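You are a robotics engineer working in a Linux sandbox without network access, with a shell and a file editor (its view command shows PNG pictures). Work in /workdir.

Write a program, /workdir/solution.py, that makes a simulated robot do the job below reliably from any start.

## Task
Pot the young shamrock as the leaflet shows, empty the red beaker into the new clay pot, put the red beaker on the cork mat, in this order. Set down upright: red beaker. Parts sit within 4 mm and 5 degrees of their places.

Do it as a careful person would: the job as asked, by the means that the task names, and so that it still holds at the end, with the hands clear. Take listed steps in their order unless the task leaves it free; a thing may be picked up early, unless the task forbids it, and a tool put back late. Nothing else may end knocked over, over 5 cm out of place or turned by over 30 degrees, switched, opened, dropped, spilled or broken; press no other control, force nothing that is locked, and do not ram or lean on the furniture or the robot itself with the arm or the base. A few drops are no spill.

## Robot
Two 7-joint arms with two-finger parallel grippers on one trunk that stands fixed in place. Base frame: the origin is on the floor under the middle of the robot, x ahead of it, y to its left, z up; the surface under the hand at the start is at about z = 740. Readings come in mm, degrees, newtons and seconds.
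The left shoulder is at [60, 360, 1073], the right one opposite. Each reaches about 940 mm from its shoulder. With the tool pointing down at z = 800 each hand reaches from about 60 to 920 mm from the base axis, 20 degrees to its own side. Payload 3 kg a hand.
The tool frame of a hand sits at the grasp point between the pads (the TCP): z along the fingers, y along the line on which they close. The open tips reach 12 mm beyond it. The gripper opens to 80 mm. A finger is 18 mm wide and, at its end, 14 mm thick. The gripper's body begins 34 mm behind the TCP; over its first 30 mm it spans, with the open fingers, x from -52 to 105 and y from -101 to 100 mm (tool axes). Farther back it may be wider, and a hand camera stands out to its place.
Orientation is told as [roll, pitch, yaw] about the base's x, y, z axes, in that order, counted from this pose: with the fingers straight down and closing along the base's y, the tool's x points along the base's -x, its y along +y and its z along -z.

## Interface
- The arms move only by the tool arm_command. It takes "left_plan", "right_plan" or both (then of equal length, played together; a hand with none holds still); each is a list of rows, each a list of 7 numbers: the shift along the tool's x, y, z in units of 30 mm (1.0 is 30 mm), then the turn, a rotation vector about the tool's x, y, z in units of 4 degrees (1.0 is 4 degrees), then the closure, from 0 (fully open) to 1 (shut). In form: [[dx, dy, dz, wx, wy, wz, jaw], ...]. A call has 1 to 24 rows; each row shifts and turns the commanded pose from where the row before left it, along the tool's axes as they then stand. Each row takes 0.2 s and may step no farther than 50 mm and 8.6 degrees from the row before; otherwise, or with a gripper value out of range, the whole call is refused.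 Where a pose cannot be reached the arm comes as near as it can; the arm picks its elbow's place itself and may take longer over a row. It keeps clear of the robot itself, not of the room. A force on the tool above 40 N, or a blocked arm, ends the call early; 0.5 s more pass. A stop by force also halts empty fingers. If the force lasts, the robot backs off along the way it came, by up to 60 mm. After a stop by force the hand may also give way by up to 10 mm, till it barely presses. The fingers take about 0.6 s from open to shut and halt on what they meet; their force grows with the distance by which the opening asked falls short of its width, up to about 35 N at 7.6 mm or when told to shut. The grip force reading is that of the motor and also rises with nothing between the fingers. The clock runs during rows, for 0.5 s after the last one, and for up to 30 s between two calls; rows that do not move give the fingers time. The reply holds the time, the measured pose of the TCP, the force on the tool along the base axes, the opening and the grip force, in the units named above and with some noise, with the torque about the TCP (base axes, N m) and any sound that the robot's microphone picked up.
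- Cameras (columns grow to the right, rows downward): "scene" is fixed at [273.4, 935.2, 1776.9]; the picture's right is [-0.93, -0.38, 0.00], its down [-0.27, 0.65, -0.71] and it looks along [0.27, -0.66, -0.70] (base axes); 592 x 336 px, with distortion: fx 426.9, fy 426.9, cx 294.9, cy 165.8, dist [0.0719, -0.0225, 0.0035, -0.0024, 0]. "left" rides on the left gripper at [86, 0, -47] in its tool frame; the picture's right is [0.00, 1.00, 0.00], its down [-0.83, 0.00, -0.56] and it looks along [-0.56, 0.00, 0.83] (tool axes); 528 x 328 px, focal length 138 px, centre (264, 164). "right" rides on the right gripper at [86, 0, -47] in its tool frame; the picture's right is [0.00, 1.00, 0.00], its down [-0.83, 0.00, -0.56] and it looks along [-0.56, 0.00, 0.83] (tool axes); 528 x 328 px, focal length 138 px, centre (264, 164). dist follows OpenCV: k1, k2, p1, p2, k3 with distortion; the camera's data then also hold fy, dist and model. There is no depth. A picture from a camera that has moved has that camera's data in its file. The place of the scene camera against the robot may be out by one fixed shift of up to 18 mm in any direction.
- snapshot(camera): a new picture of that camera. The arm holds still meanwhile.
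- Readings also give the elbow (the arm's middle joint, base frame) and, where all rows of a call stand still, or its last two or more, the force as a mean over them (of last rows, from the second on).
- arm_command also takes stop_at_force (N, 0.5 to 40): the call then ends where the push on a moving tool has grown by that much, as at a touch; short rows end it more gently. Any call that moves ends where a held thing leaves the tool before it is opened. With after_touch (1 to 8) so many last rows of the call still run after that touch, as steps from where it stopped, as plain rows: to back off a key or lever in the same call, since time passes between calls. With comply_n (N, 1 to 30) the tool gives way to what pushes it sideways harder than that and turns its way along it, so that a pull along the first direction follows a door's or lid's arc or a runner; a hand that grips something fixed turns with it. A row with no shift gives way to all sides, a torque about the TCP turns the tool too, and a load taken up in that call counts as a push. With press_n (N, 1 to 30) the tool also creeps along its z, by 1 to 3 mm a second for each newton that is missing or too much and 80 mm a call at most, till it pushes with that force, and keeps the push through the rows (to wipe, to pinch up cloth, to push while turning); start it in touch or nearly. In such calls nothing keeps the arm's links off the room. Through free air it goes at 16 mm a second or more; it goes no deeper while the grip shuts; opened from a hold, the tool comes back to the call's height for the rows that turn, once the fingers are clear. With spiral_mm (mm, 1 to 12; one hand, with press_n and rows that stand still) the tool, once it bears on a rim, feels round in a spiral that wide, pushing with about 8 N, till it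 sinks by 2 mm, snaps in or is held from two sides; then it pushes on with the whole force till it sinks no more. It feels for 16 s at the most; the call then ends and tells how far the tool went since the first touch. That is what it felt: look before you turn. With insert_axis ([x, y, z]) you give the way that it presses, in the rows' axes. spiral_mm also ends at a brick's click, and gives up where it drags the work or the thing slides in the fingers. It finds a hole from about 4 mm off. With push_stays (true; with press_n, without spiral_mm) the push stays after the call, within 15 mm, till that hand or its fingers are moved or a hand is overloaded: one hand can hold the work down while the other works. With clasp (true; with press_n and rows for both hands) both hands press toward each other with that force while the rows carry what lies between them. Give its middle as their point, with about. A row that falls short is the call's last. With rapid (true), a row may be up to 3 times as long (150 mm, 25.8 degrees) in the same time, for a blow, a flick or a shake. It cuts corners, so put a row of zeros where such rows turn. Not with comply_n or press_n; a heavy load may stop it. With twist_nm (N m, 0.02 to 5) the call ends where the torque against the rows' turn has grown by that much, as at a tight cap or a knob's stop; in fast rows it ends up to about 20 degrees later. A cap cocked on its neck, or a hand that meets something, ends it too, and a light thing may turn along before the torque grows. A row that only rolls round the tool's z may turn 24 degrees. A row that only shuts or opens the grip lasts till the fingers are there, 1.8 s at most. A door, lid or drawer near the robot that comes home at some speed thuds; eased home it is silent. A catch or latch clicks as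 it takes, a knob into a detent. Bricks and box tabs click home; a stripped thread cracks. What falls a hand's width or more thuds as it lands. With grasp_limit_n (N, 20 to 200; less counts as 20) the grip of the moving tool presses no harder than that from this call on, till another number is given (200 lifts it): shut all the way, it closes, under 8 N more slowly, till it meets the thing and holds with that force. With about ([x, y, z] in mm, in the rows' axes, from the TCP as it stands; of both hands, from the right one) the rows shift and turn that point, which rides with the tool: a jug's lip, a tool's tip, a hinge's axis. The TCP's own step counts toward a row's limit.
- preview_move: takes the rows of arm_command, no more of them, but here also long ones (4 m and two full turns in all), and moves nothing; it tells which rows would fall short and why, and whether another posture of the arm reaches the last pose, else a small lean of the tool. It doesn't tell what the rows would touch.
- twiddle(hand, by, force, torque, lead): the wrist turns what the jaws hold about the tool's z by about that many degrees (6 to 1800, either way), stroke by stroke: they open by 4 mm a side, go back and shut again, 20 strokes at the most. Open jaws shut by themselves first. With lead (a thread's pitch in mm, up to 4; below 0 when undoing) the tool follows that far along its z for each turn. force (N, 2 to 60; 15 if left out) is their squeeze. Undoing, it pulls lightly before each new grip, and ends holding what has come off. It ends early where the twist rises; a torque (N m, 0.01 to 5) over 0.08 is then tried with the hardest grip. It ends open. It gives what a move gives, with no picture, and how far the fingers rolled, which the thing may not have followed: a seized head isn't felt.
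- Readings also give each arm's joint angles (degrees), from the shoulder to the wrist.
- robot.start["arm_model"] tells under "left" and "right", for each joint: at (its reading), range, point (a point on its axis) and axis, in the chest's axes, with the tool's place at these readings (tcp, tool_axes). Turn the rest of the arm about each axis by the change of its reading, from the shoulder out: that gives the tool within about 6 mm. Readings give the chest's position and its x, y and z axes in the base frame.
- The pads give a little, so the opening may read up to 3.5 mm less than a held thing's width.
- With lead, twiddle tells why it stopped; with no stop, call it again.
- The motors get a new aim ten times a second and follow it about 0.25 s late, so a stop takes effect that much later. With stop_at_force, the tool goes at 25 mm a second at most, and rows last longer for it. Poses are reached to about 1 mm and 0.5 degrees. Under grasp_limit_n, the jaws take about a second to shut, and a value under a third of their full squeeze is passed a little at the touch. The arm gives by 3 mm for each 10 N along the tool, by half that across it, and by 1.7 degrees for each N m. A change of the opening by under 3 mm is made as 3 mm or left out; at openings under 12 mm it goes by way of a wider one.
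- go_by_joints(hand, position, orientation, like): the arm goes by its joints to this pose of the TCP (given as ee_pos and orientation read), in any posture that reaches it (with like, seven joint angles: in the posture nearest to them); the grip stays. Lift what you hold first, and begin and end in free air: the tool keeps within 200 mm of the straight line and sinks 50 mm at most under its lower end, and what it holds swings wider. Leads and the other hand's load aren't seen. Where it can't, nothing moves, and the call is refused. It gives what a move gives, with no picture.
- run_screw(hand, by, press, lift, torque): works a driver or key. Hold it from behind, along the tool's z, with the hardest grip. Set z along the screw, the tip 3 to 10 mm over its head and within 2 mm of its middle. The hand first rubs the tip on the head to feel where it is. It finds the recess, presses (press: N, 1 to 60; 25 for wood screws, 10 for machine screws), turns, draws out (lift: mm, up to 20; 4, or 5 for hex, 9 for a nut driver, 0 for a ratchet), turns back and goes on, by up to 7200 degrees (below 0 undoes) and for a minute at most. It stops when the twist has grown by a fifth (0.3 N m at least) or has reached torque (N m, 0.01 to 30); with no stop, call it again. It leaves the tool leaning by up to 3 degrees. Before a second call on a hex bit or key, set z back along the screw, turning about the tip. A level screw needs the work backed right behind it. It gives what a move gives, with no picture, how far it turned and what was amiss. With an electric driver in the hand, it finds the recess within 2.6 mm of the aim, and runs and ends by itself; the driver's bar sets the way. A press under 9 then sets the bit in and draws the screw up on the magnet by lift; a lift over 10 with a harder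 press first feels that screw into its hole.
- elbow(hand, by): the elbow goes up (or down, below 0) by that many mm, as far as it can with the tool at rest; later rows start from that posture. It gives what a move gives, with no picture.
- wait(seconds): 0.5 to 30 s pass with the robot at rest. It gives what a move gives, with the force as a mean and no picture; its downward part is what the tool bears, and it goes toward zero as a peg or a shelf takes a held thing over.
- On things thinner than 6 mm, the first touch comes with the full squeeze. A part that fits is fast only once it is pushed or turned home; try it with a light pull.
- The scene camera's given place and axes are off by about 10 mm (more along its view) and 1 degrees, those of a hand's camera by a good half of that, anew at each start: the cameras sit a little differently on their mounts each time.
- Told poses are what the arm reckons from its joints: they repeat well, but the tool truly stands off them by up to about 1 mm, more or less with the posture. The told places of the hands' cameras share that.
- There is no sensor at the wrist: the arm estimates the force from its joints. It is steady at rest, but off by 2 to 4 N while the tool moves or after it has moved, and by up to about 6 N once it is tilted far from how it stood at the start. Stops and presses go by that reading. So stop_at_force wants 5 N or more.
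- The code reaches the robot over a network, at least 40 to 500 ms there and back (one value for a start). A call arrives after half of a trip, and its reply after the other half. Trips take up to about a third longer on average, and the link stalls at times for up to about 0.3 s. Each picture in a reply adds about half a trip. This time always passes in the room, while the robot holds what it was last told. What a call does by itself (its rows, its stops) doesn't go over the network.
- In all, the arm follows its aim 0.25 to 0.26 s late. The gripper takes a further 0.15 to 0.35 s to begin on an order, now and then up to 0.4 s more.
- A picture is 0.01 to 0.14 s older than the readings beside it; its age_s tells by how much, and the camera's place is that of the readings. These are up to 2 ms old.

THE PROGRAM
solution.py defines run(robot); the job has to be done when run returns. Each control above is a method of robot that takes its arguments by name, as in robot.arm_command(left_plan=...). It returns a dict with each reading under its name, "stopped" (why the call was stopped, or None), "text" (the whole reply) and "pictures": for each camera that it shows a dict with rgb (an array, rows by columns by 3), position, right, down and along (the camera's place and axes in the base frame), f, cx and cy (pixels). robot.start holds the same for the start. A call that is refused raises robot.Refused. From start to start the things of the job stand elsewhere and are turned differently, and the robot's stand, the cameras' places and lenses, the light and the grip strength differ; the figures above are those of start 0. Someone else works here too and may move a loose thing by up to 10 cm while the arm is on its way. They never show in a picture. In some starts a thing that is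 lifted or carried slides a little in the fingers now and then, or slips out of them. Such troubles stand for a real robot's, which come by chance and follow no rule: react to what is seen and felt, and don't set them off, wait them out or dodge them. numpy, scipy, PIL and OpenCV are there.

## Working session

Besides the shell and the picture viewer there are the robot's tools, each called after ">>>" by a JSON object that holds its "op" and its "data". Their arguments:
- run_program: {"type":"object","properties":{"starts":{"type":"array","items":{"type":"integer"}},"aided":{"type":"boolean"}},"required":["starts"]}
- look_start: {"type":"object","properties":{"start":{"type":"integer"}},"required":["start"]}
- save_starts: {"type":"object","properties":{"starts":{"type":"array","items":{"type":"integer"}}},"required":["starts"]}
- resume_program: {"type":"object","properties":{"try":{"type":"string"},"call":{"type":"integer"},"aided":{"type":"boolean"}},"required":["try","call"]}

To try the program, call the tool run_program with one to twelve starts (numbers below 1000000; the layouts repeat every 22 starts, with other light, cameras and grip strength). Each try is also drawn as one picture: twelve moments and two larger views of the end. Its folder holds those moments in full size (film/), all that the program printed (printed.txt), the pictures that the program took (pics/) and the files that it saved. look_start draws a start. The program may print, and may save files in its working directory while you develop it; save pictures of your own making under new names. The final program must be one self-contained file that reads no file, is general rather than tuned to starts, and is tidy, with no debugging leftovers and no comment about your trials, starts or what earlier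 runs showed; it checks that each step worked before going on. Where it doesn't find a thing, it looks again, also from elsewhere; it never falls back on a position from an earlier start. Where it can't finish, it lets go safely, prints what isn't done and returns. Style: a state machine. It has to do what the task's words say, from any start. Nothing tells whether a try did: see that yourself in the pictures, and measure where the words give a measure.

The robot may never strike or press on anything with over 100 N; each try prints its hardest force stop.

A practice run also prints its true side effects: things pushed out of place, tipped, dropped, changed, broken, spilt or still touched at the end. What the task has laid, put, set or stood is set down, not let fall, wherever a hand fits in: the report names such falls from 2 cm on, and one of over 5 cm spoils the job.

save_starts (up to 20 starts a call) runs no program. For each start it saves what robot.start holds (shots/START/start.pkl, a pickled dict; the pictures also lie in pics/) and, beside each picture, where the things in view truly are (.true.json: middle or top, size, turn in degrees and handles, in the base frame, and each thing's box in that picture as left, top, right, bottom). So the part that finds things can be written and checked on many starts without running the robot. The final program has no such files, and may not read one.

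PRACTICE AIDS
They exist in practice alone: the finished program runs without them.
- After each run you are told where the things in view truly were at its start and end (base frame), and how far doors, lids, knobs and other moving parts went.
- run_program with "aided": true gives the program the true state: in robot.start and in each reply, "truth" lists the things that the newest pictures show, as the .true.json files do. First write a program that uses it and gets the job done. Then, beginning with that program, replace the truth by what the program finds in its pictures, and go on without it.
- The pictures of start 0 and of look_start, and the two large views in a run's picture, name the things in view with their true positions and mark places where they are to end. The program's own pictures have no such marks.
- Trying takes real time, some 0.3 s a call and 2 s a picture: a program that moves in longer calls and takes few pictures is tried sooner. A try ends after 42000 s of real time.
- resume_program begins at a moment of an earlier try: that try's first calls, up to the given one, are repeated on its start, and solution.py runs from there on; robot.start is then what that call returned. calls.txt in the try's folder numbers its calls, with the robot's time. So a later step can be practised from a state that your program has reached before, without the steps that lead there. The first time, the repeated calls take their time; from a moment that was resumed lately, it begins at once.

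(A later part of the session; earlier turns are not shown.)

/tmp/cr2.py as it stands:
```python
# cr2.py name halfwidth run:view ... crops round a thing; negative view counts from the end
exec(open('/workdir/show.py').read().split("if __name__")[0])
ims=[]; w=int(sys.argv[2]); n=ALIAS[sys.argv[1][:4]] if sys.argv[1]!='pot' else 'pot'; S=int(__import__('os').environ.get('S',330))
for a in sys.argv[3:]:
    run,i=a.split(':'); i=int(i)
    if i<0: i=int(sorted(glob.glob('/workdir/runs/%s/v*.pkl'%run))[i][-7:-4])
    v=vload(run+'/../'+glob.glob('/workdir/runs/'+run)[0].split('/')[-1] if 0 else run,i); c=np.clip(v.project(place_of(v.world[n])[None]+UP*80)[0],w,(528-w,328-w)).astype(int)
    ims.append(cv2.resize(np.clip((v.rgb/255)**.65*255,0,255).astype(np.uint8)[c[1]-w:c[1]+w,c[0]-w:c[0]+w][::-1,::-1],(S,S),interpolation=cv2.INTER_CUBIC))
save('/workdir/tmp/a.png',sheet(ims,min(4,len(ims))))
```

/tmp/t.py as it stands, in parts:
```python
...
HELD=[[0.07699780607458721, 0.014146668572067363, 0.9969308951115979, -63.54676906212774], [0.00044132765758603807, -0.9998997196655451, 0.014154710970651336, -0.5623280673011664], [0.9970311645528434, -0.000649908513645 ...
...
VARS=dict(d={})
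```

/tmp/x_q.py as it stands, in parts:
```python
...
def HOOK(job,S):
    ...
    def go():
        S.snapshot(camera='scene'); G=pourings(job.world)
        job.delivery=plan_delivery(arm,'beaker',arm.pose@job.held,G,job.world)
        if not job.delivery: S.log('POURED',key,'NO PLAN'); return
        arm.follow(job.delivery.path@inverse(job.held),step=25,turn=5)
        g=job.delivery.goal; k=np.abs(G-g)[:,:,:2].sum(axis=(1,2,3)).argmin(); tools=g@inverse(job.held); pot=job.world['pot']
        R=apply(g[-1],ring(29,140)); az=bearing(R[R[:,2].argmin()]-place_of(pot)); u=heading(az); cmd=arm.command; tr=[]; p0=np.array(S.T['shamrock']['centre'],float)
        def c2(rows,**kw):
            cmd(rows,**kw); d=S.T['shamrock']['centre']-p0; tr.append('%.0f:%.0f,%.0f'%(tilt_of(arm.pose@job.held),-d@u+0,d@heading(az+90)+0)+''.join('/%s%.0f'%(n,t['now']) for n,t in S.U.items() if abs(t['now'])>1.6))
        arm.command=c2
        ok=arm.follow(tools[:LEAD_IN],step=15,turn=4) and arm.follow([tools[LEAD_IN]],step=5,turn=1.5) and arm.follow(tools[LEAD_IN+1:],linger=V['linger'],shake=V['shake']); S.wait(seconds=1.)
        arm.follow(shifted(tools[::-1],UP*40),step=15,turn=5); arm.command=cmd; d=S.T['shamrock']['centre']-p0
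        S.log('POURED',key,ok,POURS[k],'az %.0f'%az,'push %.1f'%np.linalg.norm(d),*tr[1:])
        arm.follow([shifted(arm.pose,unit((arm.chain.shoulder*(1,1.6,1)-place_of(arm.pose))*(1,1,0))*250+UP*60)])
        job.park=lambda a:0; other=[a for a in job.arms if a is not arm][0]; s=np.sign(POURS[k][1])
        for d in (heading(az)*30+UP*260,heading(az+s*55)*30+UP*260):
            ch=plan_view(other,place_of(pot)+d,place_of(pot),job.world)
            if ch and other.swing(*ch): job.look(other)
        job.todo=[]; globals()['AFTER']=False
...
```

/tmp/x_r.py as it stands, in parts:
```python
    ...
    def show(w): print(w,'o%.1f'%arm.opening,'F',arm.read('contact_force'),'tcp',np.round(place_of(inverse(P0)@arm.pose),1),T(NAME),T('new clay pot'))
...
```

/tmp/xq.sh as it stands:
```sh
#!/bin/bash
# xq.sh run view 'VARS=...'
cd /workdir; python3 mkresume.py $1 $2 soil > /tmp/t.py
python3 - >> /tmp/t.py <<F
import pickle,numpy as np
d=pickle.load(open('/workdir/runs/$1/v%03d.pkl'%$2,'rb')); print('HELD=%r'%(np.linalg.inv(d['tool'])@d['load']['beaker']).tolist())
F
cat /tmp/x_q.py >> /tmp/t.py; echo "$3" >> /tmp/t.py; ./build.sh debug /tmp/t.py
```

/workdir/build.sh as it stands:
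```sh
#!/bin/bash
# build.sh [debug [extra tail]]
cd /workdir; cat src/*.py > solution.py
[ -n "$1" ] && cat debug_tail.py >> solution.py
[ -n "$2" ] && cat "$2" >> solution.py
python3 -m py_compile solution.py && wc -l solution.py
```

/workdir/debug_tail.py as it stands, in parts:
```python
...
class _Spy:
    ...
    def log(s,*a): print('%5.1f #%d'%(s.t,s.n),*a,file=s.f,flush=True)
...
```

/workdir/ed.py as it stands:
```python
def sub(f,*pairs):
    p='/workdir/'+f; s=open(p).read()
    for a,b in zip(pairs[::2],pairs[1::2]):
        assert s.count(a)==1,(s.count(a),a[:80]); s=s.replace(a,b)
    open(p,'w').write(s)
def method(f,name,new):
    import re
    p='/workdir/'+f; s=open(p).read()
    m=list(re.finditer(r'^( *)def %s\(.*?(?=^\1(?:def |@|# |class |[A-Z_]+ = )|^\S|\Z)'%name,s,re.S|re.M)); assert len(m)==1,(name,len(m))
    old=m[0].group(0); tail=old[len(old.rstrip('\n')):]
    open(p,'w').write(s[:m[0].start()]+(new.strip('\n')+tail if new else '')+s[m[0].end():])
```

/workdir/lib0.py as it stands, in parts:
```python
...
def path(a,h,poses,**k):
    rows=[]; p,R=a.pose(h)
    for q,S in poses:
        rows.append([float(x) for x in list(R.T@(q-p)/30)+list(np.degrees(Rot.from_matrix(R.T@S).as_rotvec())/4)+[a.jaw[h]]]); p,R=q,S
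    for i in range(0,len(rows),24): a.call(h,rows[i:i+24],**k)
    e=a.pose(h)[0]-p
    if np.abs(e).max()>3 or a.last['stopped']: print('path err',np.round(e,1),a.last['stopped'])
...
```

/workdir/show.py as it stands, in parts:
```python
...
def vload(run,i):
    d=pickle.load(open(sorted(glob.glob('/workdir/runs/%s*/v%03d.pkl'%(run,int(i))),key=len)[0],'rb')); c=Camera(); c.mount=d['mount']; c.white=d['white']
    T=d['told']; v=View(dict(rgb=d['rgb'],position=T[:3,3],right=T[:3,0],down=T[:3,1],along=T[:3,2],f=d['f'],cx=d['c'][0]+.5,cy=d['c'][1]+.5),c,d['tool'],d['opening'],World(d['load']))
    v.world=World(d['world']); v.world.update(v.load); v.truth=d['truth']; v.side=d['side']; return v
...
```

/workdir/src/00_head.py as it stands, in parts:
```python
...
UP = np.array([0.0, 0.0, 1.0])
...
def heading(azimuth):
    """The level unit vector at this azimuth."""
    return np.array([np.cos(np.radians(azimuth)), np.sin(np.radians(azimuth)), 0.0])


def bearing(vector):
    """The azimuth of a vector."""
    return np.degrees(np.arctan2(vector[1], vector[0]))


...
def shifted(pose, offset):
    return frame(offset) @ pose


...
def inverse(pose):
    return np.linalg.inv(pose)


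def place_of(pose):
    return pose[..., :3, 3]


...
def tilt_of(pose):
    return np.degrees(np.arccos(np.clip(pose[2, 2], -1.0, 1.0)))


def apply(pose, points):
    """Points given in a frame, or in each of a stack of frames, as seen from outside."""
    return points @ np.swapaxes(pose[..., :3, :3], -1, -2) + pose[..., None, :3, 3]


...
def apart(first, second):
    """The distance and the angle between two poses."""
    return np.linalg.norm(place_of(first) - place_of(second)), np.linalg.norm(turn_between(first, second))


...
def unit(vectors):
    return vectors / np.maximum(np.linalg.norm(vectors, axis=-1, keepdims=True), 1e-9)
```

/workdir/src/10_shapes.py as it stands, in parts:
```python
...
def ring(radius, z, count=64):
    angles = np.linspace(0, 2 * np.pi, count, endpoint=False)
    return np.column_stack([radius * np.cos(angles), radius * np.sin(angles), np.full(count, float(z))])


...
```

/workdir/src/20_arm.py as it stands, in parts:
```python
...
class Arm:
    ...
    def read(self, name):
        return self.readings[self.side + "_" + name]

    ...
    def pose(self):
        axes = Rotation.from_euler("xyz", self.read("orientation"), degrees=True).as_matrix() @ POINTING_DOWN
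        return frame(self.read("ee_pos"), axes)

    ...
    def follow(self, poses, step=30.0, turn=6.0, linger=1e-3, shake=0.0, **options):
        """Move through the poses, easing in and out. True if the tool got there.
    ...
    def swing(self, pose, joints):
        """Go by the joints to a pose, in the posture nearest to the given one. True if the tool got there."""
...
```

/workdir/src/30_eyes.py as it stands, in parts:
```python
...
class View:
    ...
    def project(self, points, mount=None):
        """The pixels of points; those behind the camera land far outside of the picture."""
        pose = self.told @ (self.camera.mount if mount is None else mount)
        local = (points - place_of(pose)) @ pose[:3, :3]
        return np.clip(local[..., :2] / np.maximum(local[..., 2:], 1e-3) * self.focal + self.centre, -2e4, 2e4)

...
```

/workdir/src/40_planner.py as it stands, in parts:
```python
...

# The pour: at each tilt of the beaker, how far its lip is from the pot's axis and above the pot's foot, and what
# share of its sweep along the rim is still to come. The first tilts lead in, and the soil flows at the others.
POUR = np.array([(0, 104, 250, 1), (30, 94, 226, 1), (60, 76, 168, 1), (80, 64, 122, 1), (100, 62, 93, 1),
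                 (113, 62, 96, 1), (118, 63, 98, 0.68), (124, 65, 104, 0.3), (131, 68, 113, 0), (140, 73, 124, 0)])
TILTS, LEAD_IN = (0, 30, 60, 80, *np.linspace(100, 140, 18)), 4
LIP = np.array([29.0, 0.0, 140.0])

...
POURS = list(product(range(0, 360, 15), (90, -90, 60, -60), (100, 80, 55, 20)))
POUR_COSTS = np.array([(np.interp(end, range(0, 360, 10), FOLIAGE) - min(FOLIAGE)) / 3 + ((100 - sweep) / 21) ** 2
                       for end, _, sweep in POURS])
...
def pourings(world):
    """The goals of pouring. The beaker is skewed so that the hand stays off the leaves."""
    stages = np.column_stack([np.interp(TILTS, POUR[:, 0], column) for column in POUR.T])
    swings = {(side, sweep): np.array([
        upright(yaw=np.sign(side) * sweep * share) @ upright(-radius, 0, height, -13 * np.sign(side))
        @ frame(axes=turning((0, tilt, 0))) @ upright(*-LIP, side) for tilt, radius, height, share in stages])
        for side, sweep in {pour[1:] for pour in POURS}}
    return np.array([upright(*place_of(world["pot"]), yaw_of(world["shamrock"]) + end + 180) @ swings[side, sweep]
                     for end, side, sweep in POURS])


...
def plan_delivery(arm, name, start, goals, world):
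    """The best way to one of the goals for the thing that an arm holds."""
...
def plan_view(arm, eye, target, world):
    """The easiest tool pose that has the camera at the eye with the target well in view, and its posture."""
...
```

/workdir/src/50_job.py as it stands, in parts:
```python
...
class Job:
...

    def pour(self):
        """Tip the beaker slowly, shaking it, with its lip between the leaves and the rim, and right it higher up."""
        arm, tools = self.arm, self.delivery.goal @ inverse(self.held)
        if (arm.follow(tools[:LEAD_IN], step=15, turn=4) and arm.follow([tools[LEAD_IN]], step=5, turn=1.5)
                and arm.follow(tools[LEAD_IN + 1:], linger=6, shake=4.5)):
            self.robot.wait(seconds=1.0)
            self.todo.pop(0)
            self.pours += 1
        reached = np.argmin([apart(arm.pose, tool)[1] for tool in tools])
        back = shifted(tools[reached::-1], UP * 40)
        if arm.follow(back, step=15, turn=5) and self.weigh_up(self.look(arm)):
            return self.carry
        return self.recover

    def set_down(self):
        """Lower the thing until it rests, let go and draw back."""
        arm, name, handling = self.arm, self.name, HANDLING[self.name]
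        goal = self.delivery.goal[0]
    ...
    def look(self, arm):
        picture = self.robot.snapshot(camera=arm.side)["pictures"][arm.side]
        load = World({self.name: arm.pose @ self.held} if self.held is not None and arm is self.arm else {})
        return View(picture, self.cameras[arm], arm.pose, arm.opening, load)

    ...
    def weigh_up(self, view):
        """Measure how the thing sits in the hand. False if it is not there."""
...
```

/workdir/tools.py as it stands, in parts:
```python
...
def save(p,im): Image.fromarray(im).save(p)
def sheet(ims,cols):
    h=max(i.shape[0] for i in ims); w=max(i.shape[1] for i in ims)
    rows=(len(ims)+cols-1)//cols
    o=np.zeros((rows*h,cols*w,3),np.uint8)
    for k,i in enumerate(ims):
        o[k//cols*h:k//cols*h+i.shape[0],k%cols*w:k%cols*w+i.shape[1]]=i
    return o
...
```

>>> {"op": "resume_program", "data": {"try": "095_start236", "call": 275, "aided": true}}

```text
start 236: the program ran to its end; ended at 616 s after 17 calls; force stops 0; side effects: rp beaker is still touched; picture: runs/096_start236/film.png
truly, at the start (base frame, mm): wooden pot stand middle [788.0, -122.0, 750.0], turned -96.0 degrees; yellow name label middle [641.0, -301.0, 769.0], turned -118.0 degrees; glazed saucer middle [627.0, 153.0, 753.0], turned 59.0 degrees; new clay pot middle [835.0, 89.0, 783.0], turned -17.0 degrees; drainage disc middle [599.0, 312.0, 746.0], turned -96.0 degrees; coir disc middle [852.0, 261.0, 747.0], turned -57.0 degrees; young shamrock middle [611.0, -178.0, 763.0], turned -173.0 degrees; red beaker middle [862.0, -295.0, 810.0], turned -178.0 degrees; cork mat top [736.0, -461.0, 745.0], turned -151.0 degrees; second young leaf tuft middle [615.0, -205.0, 834.0], turned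 to 0.0 degrees (shut -45.0, open 60.0); first young leaf tuft middle [584.0, -189.0, 830.0], turned to 0.0 degrees (shut -45.0, open 60.0); fifth young leaf tuft middle [593.0, -157.0, 834.0], turned to 0.0 degrees (shut -45.0, open 60.0); third young leaf tuft middle [637.0, -182.0, 838.0], turned to 0.0 degrees (shut -45.0, open 60.0); fourth young leaf tuft middle [625.0, -155.0, 836.0], turned to 0.0 degrees (shut -45.0, open 60.0); little label block middle [641.0, -301.0, 750.0], turned -118.0 degrees
truly, at the end (base frame, mm): wooden pot stand middle [788.0, -122.0, 750.0], turned -96.0 degrees; yellow name label middle [701.0, -111.0, 769.0], turned -97.0 degrees; glazed saucer middle [804.0, -124.0, 759.0], turned 38.0 degrees; new clay pot middle [804.0, -123.0, 795.0], turned -25.0 degrees; young shamrock middle [804.0, -122.0, 807.0], turned 133.0 degrees; red beaker middle [471.0, -291.0, 1035.0], turned -161.0 degrees; cork mat top [736.0, -461.0, 745.0], turned -151.0 degrees; first young leaf tuft middle [779.0, -107.0, 874.0], turned to -0.6 degrees (shut -45.0, open 60.0); second young leaf tuft middle [785.0, -141.0, 878.0], turned to -0.7 degrees (shut -45.0, open 60.0); fifth young leaf tuft middle [810.0, -96.0, 878.0], turned to -0.6 degrees (shut -45.0, open 60.0); third young leaf tuft middle [815.0, -145.0, 882.0], turned to -0.0 degrees (shut -45.0, open 60.0); fourth young leaf tuft middle [831.0, -119.0, 879.0], turned to -0.0 degrees (shut -45.0, open 60.0); little label block middle [642.0, -301.0, 750.0], turned -118.0 degrees; leaflet middle [1075.0, -203.0, 873.0], turned -93.0 degrees; cork mat middle [736.0, -461.0, 743.0], turned -151.0 degrees
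truly, parts that move: second young leaf tuft turns from -45 (shut) to 60 (open) degrees: 0 at the start, -17.8 to 0 on the way, -0.7 at the end; first young leaf tuft turns from -45 (shut) to 60 (open) degrees: 0 at the start, -1.9 to 0 on the way, -0.6 at the end; fifth young leaf tuft turns from -45 (shut) to 60 (open) degrees: 0 at the start, -27.8 to 0 on the way, -0.6 at the end; third young leaf tuft turns from -45 (shut) to 60 (open) degrees: 0 at the start, 0 to 0 on the way, -0 at the end; fourth young leaf tuft turns from -45 (shut) to 60 (open) degrees: 0 at the start, 0 to 0 on the way, -0 at the end
```

```bash
cd /workdir; grep -h POURED runs/096*/log.txt | cut -c1-260
```

```text
605.9 #12 POURED d True (135, -60, 80) az -93 push 1.0 100:0,0 108:0,0 116:0,0 124:1,-0 132:1,-0 140:1,-0 108:1,-0 0:1,-0
```

```bash
cd /workdir; python3 - <<'E'
s=open('/tmp/x_q.py').read()
s=s.replace("        S.snapshot(camera='scene'); G=pourings(job.world)\n","""        S.snapshot(camera='scene'); G=pourings(job.world); other=[a for a in job.arms if a is not arm][0]; pk=job.park; job.park=lambda a:0; c=place_of(job.world['pot'])
        for az in (90,130,170,50):
            ch=plan_view(other,c+heading(az)*105+UP*250,c+UP*20,job.world)
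            if ch and other.swing(*ch):
                names=[t['name'] for t in S.snapshot(camera=other.side)['truth']]
                if 'drainage disc' in names and 'coir disc' in names: break
        pk(other); S.log('SEEN',az,[n for n in names if 'disc' in n]); P0={k:np.array(t['centre']) for k,t in S.T.items()}
""").replace("        arm.follow([shifted(arm.pose,unit(","        S.log('POURED moved',{k[:4]:(S.T[k]['centre']-P0[k]).tolist() for k in ('pot','drainage disc','coir disc','shamrock') if k in P0})\n        arm.follow([shifted(arm.pose,unit(")
open('/tmp/x_q.py','w').write(s)
E
/tmp/xq.sh 095_start236 89 'VARS=dict(d={})'
```

```text
1748 solution.py
```

>>> {"op": "resume_program", "data": {"try": "095_start236", "call": 275, "aided": true}}

```text
start 236: the program ran to its end; ended at 625 s after 21 calls; force stops 0; side effects: rp beaker is still touched; picture: runs/097_start236/film.png
truly, at the start (base frame, mm): wooden pot stand middle [788.0, -122.0, 750.0], turned -96.0 degrees; yellow name label middle [641.0, -301.0, 769.0], turned -118.0 degrees; glazed saucer middle [627.0, 153.0, 753.0], turned 59.0 degrees; new clay pot middle [835.0, 89.0, 783.0], turned -17.0 degrees; drainage disc middle [599.0, 312.0, 746.0], turned -96.0 degrees; coir disc middle [852.0, 261.0, 747.0], turned -57.0 degrees; young shamrock middle [611.0, -178.0, 763.0], turned -173.0 degrees; red beaker middle [862.0, -295.0, 810.0], turned -178.0 degrees; cork mat top [736.0, -461.0, 745.0], turned -151.0 degrees; second young leaf tuft middle [615.0, -205.0, 834.0], turned to 0.0 degrees (shut -45.0, open 60.0); first young leaf tuft middle [584.0, -189.0, 830.0], turned to 0.0 degrees (shut -45.0, open 60.0); fifth young leaf tuft middle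 [593.0, -157.0, 834.0], turned to 0.0 degrees (shut -45.0, open 60.0); third young leaf tuft middle [637.0, -182.0, 838.0], turned to 0.0 degrees (shut -45.0, open 60.0); fourth young leaf tuft middle [625.0, -155.0, 836.0], turned to 0.0 degrees (shut -45.0, open 60.0); little label block middle [641.0, -301.0, 750.0], turned -118.0 degrees
truly, at the end (base frame, mm): wooden pot stand middle [788.0, -122.0, 750.0], turned -96.0 degrees; yellow name label middle [701.0, -111.0, 769.0], turned -97.0 degrees; glazed saucer middle [804.0, -124.0, 759.0], turned 38.0 degrees; new clay pot middle [804.0, -123.0, 795.0], turned -25.0 degrees; young shamrock middle [804.0, -122.0, 807.0], turned 133.0 degrees; red beaker middle [470.0, -290.0, 1028.0], turned -160.0 degrees; cork mat top [736.0, -461.0, 745.0], turned -151.0 degrees; first young leaf tuft middle [779.0, -107.0, 874.0], turned to -0.7 degrees (shut -45.0, open 60.0); second young leaf tuft middle [784.0, -141.0, 878.0], turned to -0.6 degrees (shut -45.0, open 60.0); fifth young leaf tuft middle [810.0, -96.0, 878.0], turned to -0.6 degrees (shut -45.0, open 60.0); third young leaf tuft middle [815.0, -145.0, 882.0], turned to -0.0 degrees (shut -45.0, open 60.0); fourth young leaf tuft middle [831.0, -119.0, 879.0], turned to -0.0 degrees (shut -45.0, open 60.0); little label block middle [642.0, -301.0, 750.0], turned -118.0 degrees; leaflet middle [1075.0, -203.0, 873.0], turned -93.0 degrees; cork mat middle [736.0, -461.0, 743.0], turned -151.0 degrees
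truly, parts that move: second young leaf tuft turns from -45 (shut) to 60 (open) degrees: 0 at the start, -0.6 to 0 on the way, -0.6 at the end; first young leaf tuft turns from -45 (shut) to 60 (open) degrees: 0 at the start, -0.7 to 0 on the way, -0.7 at the end; fifth young leaf tuft turns from -45 (shut) to 60 (open) degrees: 0 at the start, -0.6 to 0 on the way, -0.6 at the end; third young leaf tuft turns from -45 (shut) to 60 (open) degrees: 0 at the start, 0 to 0 on the way, -0 at the end; fourth young leaf tuft turns from -45 (shut) to 60 (open) degrees: 0 at the start, 0 to 0 on the way, -0 at the end
```

```bash
cd /workdir; grep -h "POURED\|SEEN" runs/097*/log.txt | cut -c1-260; /tmp/xq.sh 087_start8 72 'VARS=dict(d={})'
```

```text
565.9 #5 SEEN 90 ['drainage disc', 'coir disc']
615.2 #16 POURED d True (135, -60, 80) az -93 push 1.0 100:0,0 108:0,0 116:0,0 124:1,-0 132:1,-0 140:1,-0 108:1,-0 0:1,-0
615.2 #16 POURED moved {'pot': [0.0, 0.0, 0.0], 'drai': [0.0, 0.0, 0.0], 'coir': [0.0, 1.0, 0.0], 'sham': [0.0, 1.0, 0.0]}
1748 solution.py
```

>>> {"op": "resume_program", "data": {"try": "087_start8", "call": 222, "aided": true}}

```text
start 8: the program ran to its end; ended at 468 s after 21 calls; force stops 0; side effects: rp beaker is still touched; something was spilt; picture: runs/098_start8/film.png
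truly, at the start (base frame, mm): wooden pot stand middle [644.0, -73.0, 750.0], turned -92.0 degrees; yellow name label middle [609.0, -264.0, 769.0], turned -98.0 degrees; glazed saucer middle [855.0, 298.0, 753.0], turned -52.0 degrees; new clay pot middle [633.0, 181.0, 783.0], turned 176.0 degrees; drainage disc middle [805.0, 76.0, 746.0], turned 131.0 degrees; coir disc middle [857.0, -25.0, 747.0], turned -115.0 degrees; young shamrock middle [901.0, -130.0, 763.0], turned -116.0 degrees; red beaker middle [705.0, -257.0, 810.0], turned -72.0 degrees; cork mat top [732.0, -480.0, 745.0], turned -73.0 degrees; little label block middle [609.0, -264.0, 750.0], turned -98.0 degrees
truly, at the end (base frame, mm): wooden pot stand middle [644.0, -73.0, 750.0], turned -92.0 degrees; yellow name label middle [557.0, -71.0, 769.0], turned -92.0 degrees; glazed saucer middle [659.0, -74.0, 759.0], turned -110.0 degrees; new clay pot middle [660.0, -73.0, 795.0], turned 174.0 degrees; young shamrock middle [662.0, -75.0, 807.0], turned -105.0 degrees; red beaker middle [534.0, -295.0, 1030.0], turned -78.0 degrees; cork mat top [732.0, -480.0, 745.0], turned -73.0 degrees; fifth young leaf tuft middle [636.0, -84.0, 878.0], turned to -0.3 degrees (shut -45.0, open 60.0); first young leaf tuft middle [662.0, -105.0, 873.0], turned to 0.6 degrees (shut -45.0, open 60.0); second young leaf tuft middle [688.0, -82.0, 878.0], turned to -0.6 degrees (shut -45.0, open 60.0); fourth young leaf tuft middle [645.0, -55.0, 880.0], turned to -0.5 degrees (shut -45.0, open 60.0); third young leaf tuft middle [675.0, -53.0, 882.0], turned to 0.5 degrees (shut -45.0, open 60.0); little label block middle [609.0, -264.0, 750.0], turned -98.0 degrees; cork mat middle [732.0, -480.0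, 743.0], turned -73.0 degrees
truly, parts that move: second young leaf tuft turns from -45 (shut) to 60 (open) degrees: -0.7 at the start, -0.9 to -0.6 on the way, -0.6 at the end; first young leaf tuft turns from -45 (shut) to 60 (open) degrees: 0.7 at the start, 0.6 to 0.7 on the way, 0.6 at the end; third young leaf tuft turns from -45 (shut) to 60 (open) degrees: 0.5 at the start, 0.5 to 0.5 on the way, 0.5 at the end; fifth young leaf tuft turns from -45 (shut) to 60 (open) degrees: -0.3 at the start, -0.3 to -0.3 on the way, -0.3 at the end; fourth young leaf tuft turns from -45 (shut) to 60 (open) degrees: -0.7 at the start, -0.7 to -0.5 on the way, -0.5 at the end
```

```bash
cd /workdir; grep -h "POURED\|SEEN" runs/098*/log.txt | cut -c1-260
```

```text
412.1 #5 SEEN 90 ['drainage disc', 'coir disc']
460.6 #16 POURED d True (135, -60, 80) az 30 push 1.0 100:0,0 108:0,0 116:0,0 124:1,1 132:1,1 140:1,1 108:1,1 0:1,1
460.6 #16 POURED moved {'pot': [0.0, 0.0, 0.0], 'drai': [-1.0, 0.0, 0.0], 'coir': [-1.0, 0.0, 0.0], 'sham': [-1.0, 0.0, 0.0]}
```

```bash
cd /workdir; cat /tmp/top.py; ls runs/098_start8 runs/098_start8/film; S=560 python3 /tmp/cr2.py pot 140 098_start8:1 098_start8:2
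```

```text
# top.py run : the after-views laid flat on the stand's top, x up
exec(open('/workdir/show.py').read().split("if __name__")[0])
run=sys.argv[1]; ims=[]
for f in sorted(glob.glob('/workdir/runs/%s/v*.pkl'%run))[-3:]:
    v=vload(run,f[-7:-4]); c=place_of(v.world['pot']); g=raised(grid_of([(c[0]-190,c[0]+190),(c[1]-190,c[1]+190)],1.0),755)
    ims.append(cv2.remap(np.clip((v.rgb/255)**.65*255,0,255).astype(np.uint8),v.project(g).astype(np.float32),None,cv2.INTER_CUBIC)[::-1,::-1])
save('/workdir/tmp/a.png',np.hstack(ims))
runs/098_start8:
calls.txt
film
film.png
log.txt
pics
printed.txt
solution.py
v001.pkl
v002.pkl

runs/098_start8/film:
00_401s.png
01_401s.png
02_405s.png
03_405s.png
04_405s.png
05_428s.png
06_428s.png
07_455s.png
08_455s.png
09_455s.png
10_468s.png
11_468s.png
```

View /workdir/tmp/a.png

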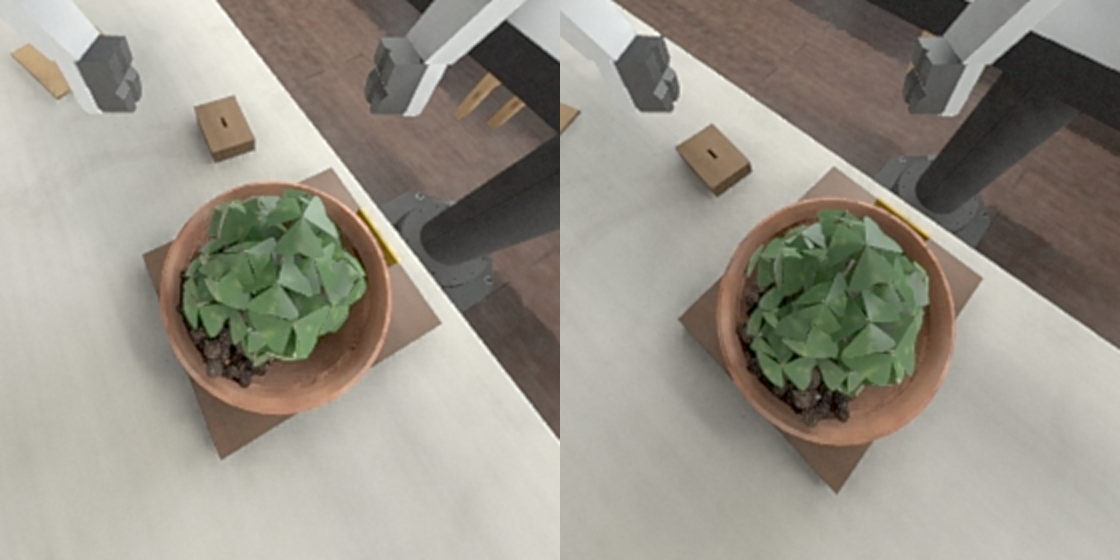

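```bash
cd /workdir; cat > /tmp/x_q.py <<'E'

import os as _os
def HOOK(job,S):
    global POUR,POURS,POUR_COSTS,TILTS
    job.name='beaker'; job.held=np.array(HELD); job.arm.closure=1.0; arm=job.arm; job.asides=None
    key=sorted(VARS)[_os.urandom(1)[0]%len(VARS)]; V={**dict(sweep=80,linger=6,shake=4.5,dr=0,dz=0,ends=None,prof=((113,124,131),(1,.3,0)),film=False,true=False),**VARS[key]}
    base=POUR.copy(); T=np.array(TILTS,float); POUR=np.column_stack([T]+[np.interp(T,base[:,0],base[:,k]) for k in (1,2)]+[np.interp(T,*V['prof'])])
    J=np.random.default_rng(list(_os.urandom(4))).normal(0,.4,2); POUR[3:,1]+=V['dr']+J[0]; POUR[3:,2]+=V['dz']+J[1]
    keep=[k for k,p in enumerate(POURS) if p[2]==80 and (not V['ends'] or p[0] in V['ends'])]; POUR_COSTS=POUR_COSTS[keep]; POURS=[(*POURS[k][:2],V['sweep']) for k in keep]
    def go():
        S.snapshot(camera='scene'); other=[a for a in job.arms if a is not arm][0]; job.park=lambda a:0
        if V['true']: job.world['pot'][:2,3]=S.T['pot']['centre'][:2]
        G=pourings(job.world)
        job.delivery=plan_delivery(arm,'beaker',arm.pose@job.held,G,job.world)
        if not job.delivery: S.log('POURED',key,'NO PLAN'); return
        arm.follow(job.delivery.path@inverse(job.held),step=25,turn=5)
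        g=job.delivery.goal; k=np.abs(G-g)[:,:,:2].sum(axis=(1,2,3)).argmin(); tools=g@inverse(job.held); pot=job.world['pot']; s=np.sign(POURS[k][1])
        R=apply(g[-1],ring(29,140)); az=bearing(R[R[:,2].argmin()]-place_of(pot)); u=heading(az); cmd=arm.command; tr=[]; p0=np.array(S.T['shamrock']['centre'],float)
        ok=arm.follow(tools[:LEAD_IN],step=15,turn=4) and arm.follow([tools[LEAD_IN]],step=5,turn=1.5)
        if V['film']:
            for da,r,z in ((45,135,165),(60,140,175),(70,150,200)):
                ch=plan_view(other,place_of(pot)+heading(az-s*da)*r+UP*z,place_of(pot)+heading(az+s*20)*50+UP*80,job.world)
                if ch and other.swing(*ch): S.log('EYE',da); break
        def c2(rows,**kw):
            cmd(rows,**kw); d=S.T['shamrock']['centre']-p0; tr.append('%.0f:%.0f,%.0f'%(tilt_of(arm.pose@job.held),-d@u+0,d@heading(az+90)+0)+''.join('/%s%.0f'%(n,t['now']) for n,t in S.U.items() if abs(t['now'])>1.6))
            if V['film'] and tilt_of(arm.pose@job.held)>108: job.look(other)
        arm.command=c2
        ok=ok and arm.follow(tools[LEAD_IN+1:],linger=V['linger'],shake=V['shake']); S.wait(seconds=1.); arm.command=cmd
        if V['film']: other.follow([shifted(other.pose,UP*150+heading(az-s*60)*80)])
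        arm.follow(shifted(tools[::-1],UP*40),step=15,turn=5); d=S.T['shamrock']['centre']-p0
        S.log('POURED',key,ok,POURS[k],'az %.0f'%az,'push %.1f'%np.linalg.norm(d),*tr[1:])
        arm.follow([shifted(arm.pose,unit((arm.chain.shoulder*(1,1.6,1)-place_of(arm.pose))*(1,1,0))*250+UP*60)])
        for d in (heading(az)*30+UP*260,heading(az+s*40)*190+UP*170):
            ch=plan_view(other,place_of(pot)+d,place_of(pot),job.world)
            if ch and other.swing(*ch): job.look(other)
        job.todo=[]; globals()['AFTER']=False
    job.survey=go
E
cat > /tmp/film.py <<'E'
exec(open('/workdir/show.py').read().split("if __name__")[0])
run=sys.argv[1]; ims=[]; w=int(sys.argv[2])
for f in sorted(glob.glob('/workdir/runs/%s/v*.pkl'%run)):
    v=vload(run,f[-7:-4]); P=place_of(v.world['pot']); c=np.clip(v.project(P[None]+UP*80+unit((v.eye-P)*(1,1,0))*20)[0],w,(528-w,328-w)).astype(int)
    ims.append(cv2.resize(np.clip((v.rgb/255)**.6*255,0,255).astype(np.uint8)[c[1]-w:c[1]+w,c[0]-w:c[0]+w][::-1,::-1],(340,340),interpolation=cv2.INTER_CUBIC))
save('/workdir/tmp/a.png',sheet(ims,4))
E
/tmp/xq.sh 087_start8 72 'VARS=dict(d=dict(film=True,linger=12))'
```

```text
1749 solution.py
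```

>>> {"op": "resume_program", "data": {"try": "087_start8", "call": 222, "aided": true}}

```text
start 8: the program ran to its end; ended at 489 s after 31 calls; force stops 0; side effects: rp beaker is still touched; something was spilt; picture: runs/099_start8/film.png
truly, at the start (base frame, mm): wooden pot stand middle [644.0, -73.0, 750.0], turned -92.0 degrees; yellow name label middle [609.0, -264.0, 769.0], turned -98.0 degrees; glazed saucer middle [855.0, 298.0, 753.0], turned -52.0 degrees; new clay pot middle [633.0, 181.0, 783.0], turned 176.0 degrees; drainage disc middle [805.0, 76.0, 746.0], turned 131.0 degrees; coir disc middle [857.0, -25.0, 747.0], turned -115.0 degrees; young shamrock middle [901.0, -130.0, 763.0], turned -116.0 degrees; red beaker middle [705.0, -257.0, 810.0], turned -72.0 degrees; cork mat top [732.0, -480.0, 745.0], turned -73.0 degrees; little label block middle [609.0, -264.0, 750.0], turned -98.0 degrees
truly, at the end (base frame, mm): wooden pot stand middle [644.0, -73.0, 750.0], turned -92.0 degrees; yellow name label middle [557.0, -71.0, 769.0], turned -92.0 degrees; glazed saucer middle [659.0, -74.0, 759.0], turned -110.0 degrees; new clay pot middle [660.0, -73.0, 795.0], turned 174.0 degrees; young shamrock middle [662.0, -75.0, 807.0], turned -105.0 degrees; red beaker middle [534.0, -296.0, 1030.0], turned -77.0 degrees; cork mat top [732.0, -480.0, 745.0], turned -73.0 degrees; first young leaf tuft middle [662.0, -105.0, 873.0], turned to 0.6 degrees (shut -45.0, open 60.0); fifth young leaf tuft middle [636.0, -84.0, 878.0], turned to -0.3 degrees (shut -45.0, open 60.0); second young leaf tuft middle [688.0, -82.0, 878.0], turned to -0.6 degrees (shut -45.0, open 60.0); fourth young leaf tuft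 middle [645.0, -55.0, 880.0], turned to -0.4 degrees (shut -45.0, open 60.0); third young leaf tuft middle [675.0, -53.0, 882.0], turned to 0.5 degrees (shut -45.0, open 60.0); little label block middle [609.0, -264.0, 750.0], turned -98.0 degrees; cork mat middle [732.0, -480.0, 743.0], turned -73.0 degrees; leaflet middle [1070.0, -76.0, 873.0], turned -93.0 degrees
truly, parts that move: second young leaf tuft turns from -45 (shut) to 60 (open) degrees: -0.7 at the start, -1.5 to -0.6 on the way, -0.6 at the end; first young leaf tuft turns from -45 (shut) to 60 (open) degrees: 0.7 at the start, 0.6 to 0.7 on the way, 0.6 at the end; third young leaf tuft turns from -45 (shut) to 60 (open) degrees: 0.5 at the start, 0.5 to 0.5 on the way, 0.5 at the end; fifth young leaf tuft turns from -45 (shut) to 60 (open) degrees: -0.3 at the start, -0.3 to -0.3 on the way, -0.3 at the end; fourth young leaf tuft turns from -45 (shut) to 60 (open) degrees: -0.7 at the start, -0.7 to -0.4 on the way, -0.4 at the end
```

```bash
cd /workdir; grep -h "POURED\|EYE" runs/099*/log.txt | cut -c1-260; python3 /tmp/film.py 099_start8 95
```

```text
419.0 #5 EYE 70
484.2 #28 POURED d True (135, -60, 80) az 30 push 1.0 108:0,0 112:0,0 116:0,0 120:0,0 124:1,1 128:1,1 132:1,1 135:1,1 140:1,1
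```

View /workdir/tmp/a.png

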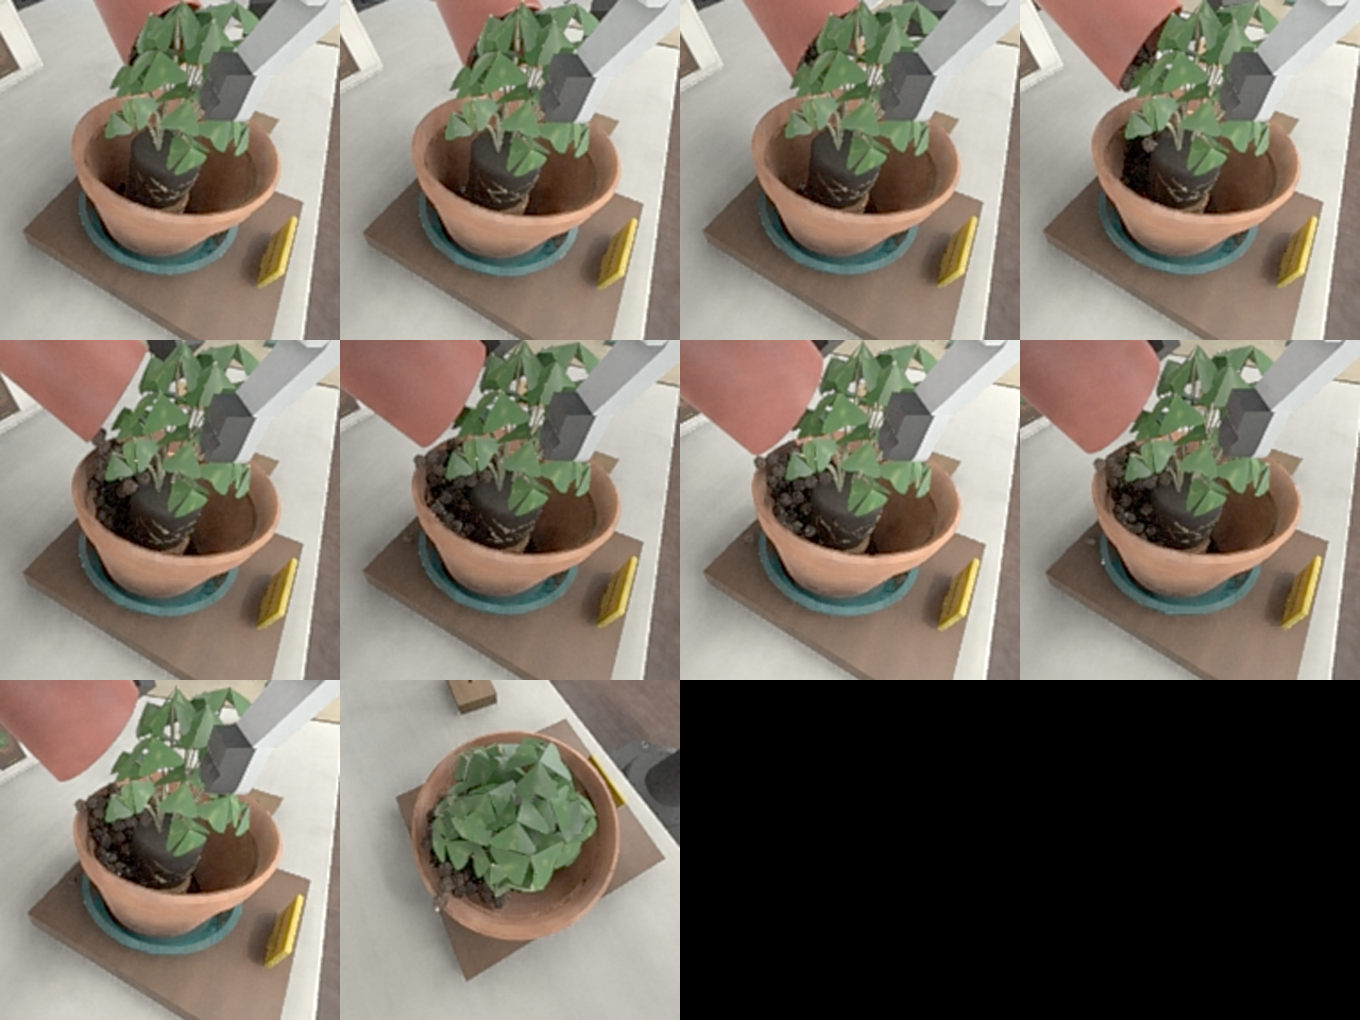

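```bash
cd /workdir; python3 - <<'E'
from ed import *
s=open('src/40_planner.py').read()
a=s.index('# The pour: at each tilt'); b=s.index('LIP = np.array')
s=s[:a]+'''# The pour: at each tilt of the beaker, how far its lip is from the pot's axis and above the pot's foot, and where it
# is in its sweep along the rim. Soil heaps up steeply, so the lip goes to and fro while most of it flows.
POUR = np.array([(0, 104, 250, 1), (30, 94, 226, 1), (60, 76, 168, 1), (80, 64, 122, 1), (100, 62, 93, 1),
                 (115, 62, 97, 1), (117.5, 63, 98, 0), (120, 63.5, 100, 1), (122.5, 64, 102, 0), (125, 65, 105, 1),
                 (127.5, 66, 108, 0), (140, 73, 124, 0)])
LEAD_IN = (0, 0.5, 1, 1.5, 2, 3)
STAGES = np.column_stack([np.interp([*LEAD_IN, *4 + np.arange(43) / 6], range(len(POUR)), column) for column in POUR.T])
'''+s[b:]
open('src/40_planner.py','w').write(s)
sub('src/40_planner.py','''    stages = np.column_stack([np.interp(TILTS, POUR[:, 0], column) for column in POUR.T])
''','','share in stages])','share in STAGES])')
method('src/50_job.py','pour','''
    def pour(self):
        """Tip the beaker slowly, shaking it, with its lip between the leaves and the rim, and right it higher up."""
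        arm, tools, first = self.arm, self.delivery.goal @ inverse(self.held), len(LEAD_IN)
        if (arm.follow(tools[:first], step=15, turn=4) and arm.follow([tools[first]], step=5, turn=1.5)
                and arm.follow(tools[first + 1:], linger=3.6, shake=4.5)):
            self.robot.wait(seconds=1.0)
            self.todo.pop(0)
            self.pours += 1
        reached = np.argmin([apart(arm.pose, tool)[1] for tool in tools])
        # The way back needs only one pass along the rim.
        swept = STAGES[reached::-1, 3] < 1
        back = tools[reached::-1][~swept | np.logical_and.accumulate(swept)]
        if arm.follow(shifted(back, UP * 40), step=15, turn=5) and self.weigh_up(self.look(arm)):
            return self.carry
        return self.recover
''')
s=open('/tmp/x_q.py').read()
a=s.index("    base=POUR.copy()"); b=s.index("    keep=[")
s=s[:a]+"    J=np.random.default_rng(list(_os.urandom(4))).normal(0,.4,2); STAGES[5:,1]+=V['dr']+J[0]; STAGES[5:,2]+=V['dz']+J[1]; L=len(LEAD_IN)\n"+s[b:]
s=s.replace("[:LEAD_IN]","[:L]").replace("[LEAD_IN]","[L]").replace("[LEAD_IN+1:]","[L+1:]").replace("linger=6","linger=3.6").replace("shifted(tools[::-1],UP*40)","shifted(tools[np.r_[48:35:-1,12:-1:-1]],UP*40)")
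open('/tmp/x_q.py','w').write(s)
E
/tmp/xq.sh 087_start8 72 'VARS=dict(d=dict(film=True))'
```

```text
1751 solution.py
```

>>> {"op": "resume_program", "data": {"try": "087_start8", "call": 222, "aided": true}}

```text
start 8: the program ran to its end; ended at 405 s after 1 calls; force stops 0; side effects: rp beaker is still touched; picture: runs/100_start8/film.png
truly, at the start (base frame, mm): wooden pot stand middle [644.0, -73.0, 750.0], turned -92.0 degrees; yellow name label middle [609.0, -264.0, 769.0], turned -98.0 degrees; glazed saucer middle [855.0, 298.0, 753.0], turned -52.0 degrees; new clay pot middle [633.0, 181.0, 783.0], turned 176.0 degrees; drainage disc middle [805.0, 76.0, 746.0], turned 131.0 degrees; coir disc middle [857.0, -25.0, 747.0], turned -115.0 degrees; young shamrock middle [901.0, -130.0, 763.0], turned -116.0 degrees; red beaker middle [705.0, -257.0, 810.0], turned -72.0 degrees; cork mat top [732.0, -480.0, 745.0], turned -73.0 degrees; little label block middle [609.0, -264.0, 750.0], turned -98.0 degrees
truly, at the end (base frame, mm): wooden pot stand middle [644.0, -73.0, 750.0], turned -92.0 degrees; yellow name label middle [557.0, -71.0, 769.0], turned -92.0 degrees; glazed saucer middle [659.0, -74.0, 759.0], turned -110.0 degrees; new clay pot middle [660.0, -73.0, 795.0], turned 174.0 degrees; young shamrock middle [663.0, -75.0, 807.0], turned -105.0 degrees; red beaker middle [777.0, -132.0, 929.0], turned -58.0 degrees; cork mat top [732.0, -480.0, 745.0], turned -73.0 degrees; second young leaf tuft middle [689.0, -82.0, 878.0], turned to -0.7 degrees (shut -45.0, open 60.0); first young leaf tuft middle [663.0, -105.0, 873.0], turned to 0.7 degrees (shut -45.0, open 60.0); third young leaf tuft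 middle [676.0, -53.0, 882.0], turned to 0.5 degrees (shut -45.0, open 60.0); fifth young leaf tuft middle [637.0, -85.0, 878.0], turned to -0.3 degrees (shut -45.0, open 60.0); fourth young leaf tuft middle [646.0, -55.0, 880.0], turned to -0.7 degrees (shut -45.0, open 60.0); little label block middle [609.0, -264.0, 750.0], turned -98.0 degrees; leaflet middle [1070.0, -76.0, 873.0], turned -93.0 degrees; cork mat middle [732.0, -480.0, 743.0], turned -73.0 degrees
truly, parts that move: second young leaf tuft turns from -45 (shut) to 60 (open) degrees: -0.7 at the start, -0.7 to -0.7 on the way, -0.7 at the end; first young leaf tuft turns from -45 (shut) to 60 (open) degrees: 0.7 at the start, 0.7 to 0.7 on the way, 0.7 at the end; third young leaf tuft turns from -45 (shut) to 60 (open) degrees: 0.5 at the start, 0.5 to 0.5 on the way, 0.5 at the end; fifth young leaf tuft turns from -45 (shut) to 60 (open) degrees: -0.3 at the start, -0.3 to -0.3 on the way, -0.3 at the end; fourth young leaf tuft turns from -45 (shut) to 60 (open) degrees: -0.7 at the start, -0.7 to -0.7 on the way, -0.7 at the end
soil: not done
beaker: not done
```

```bash
cd /workdir; grep -h "POURED\|EYE" runs/100*/log.txt | cut -c1-260; python3 /tmp/film.py 100_start8 95
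```

```text
404.8 #1 POURED d NO PLANTraceback (most recent call last):
  File "/tmp/film.py", line 6, in <module>
    save('/workdir/tmp/a.png',sheet(ims,4))
                              ~~~~~^^^^^^^
  File "/workdir/tools.py", line 14, in sheet
    h=max(i.shape[0] for i in ims); w=max(i.shape[1] for i in ims)
ValueError: max() iterable argument is empty
```

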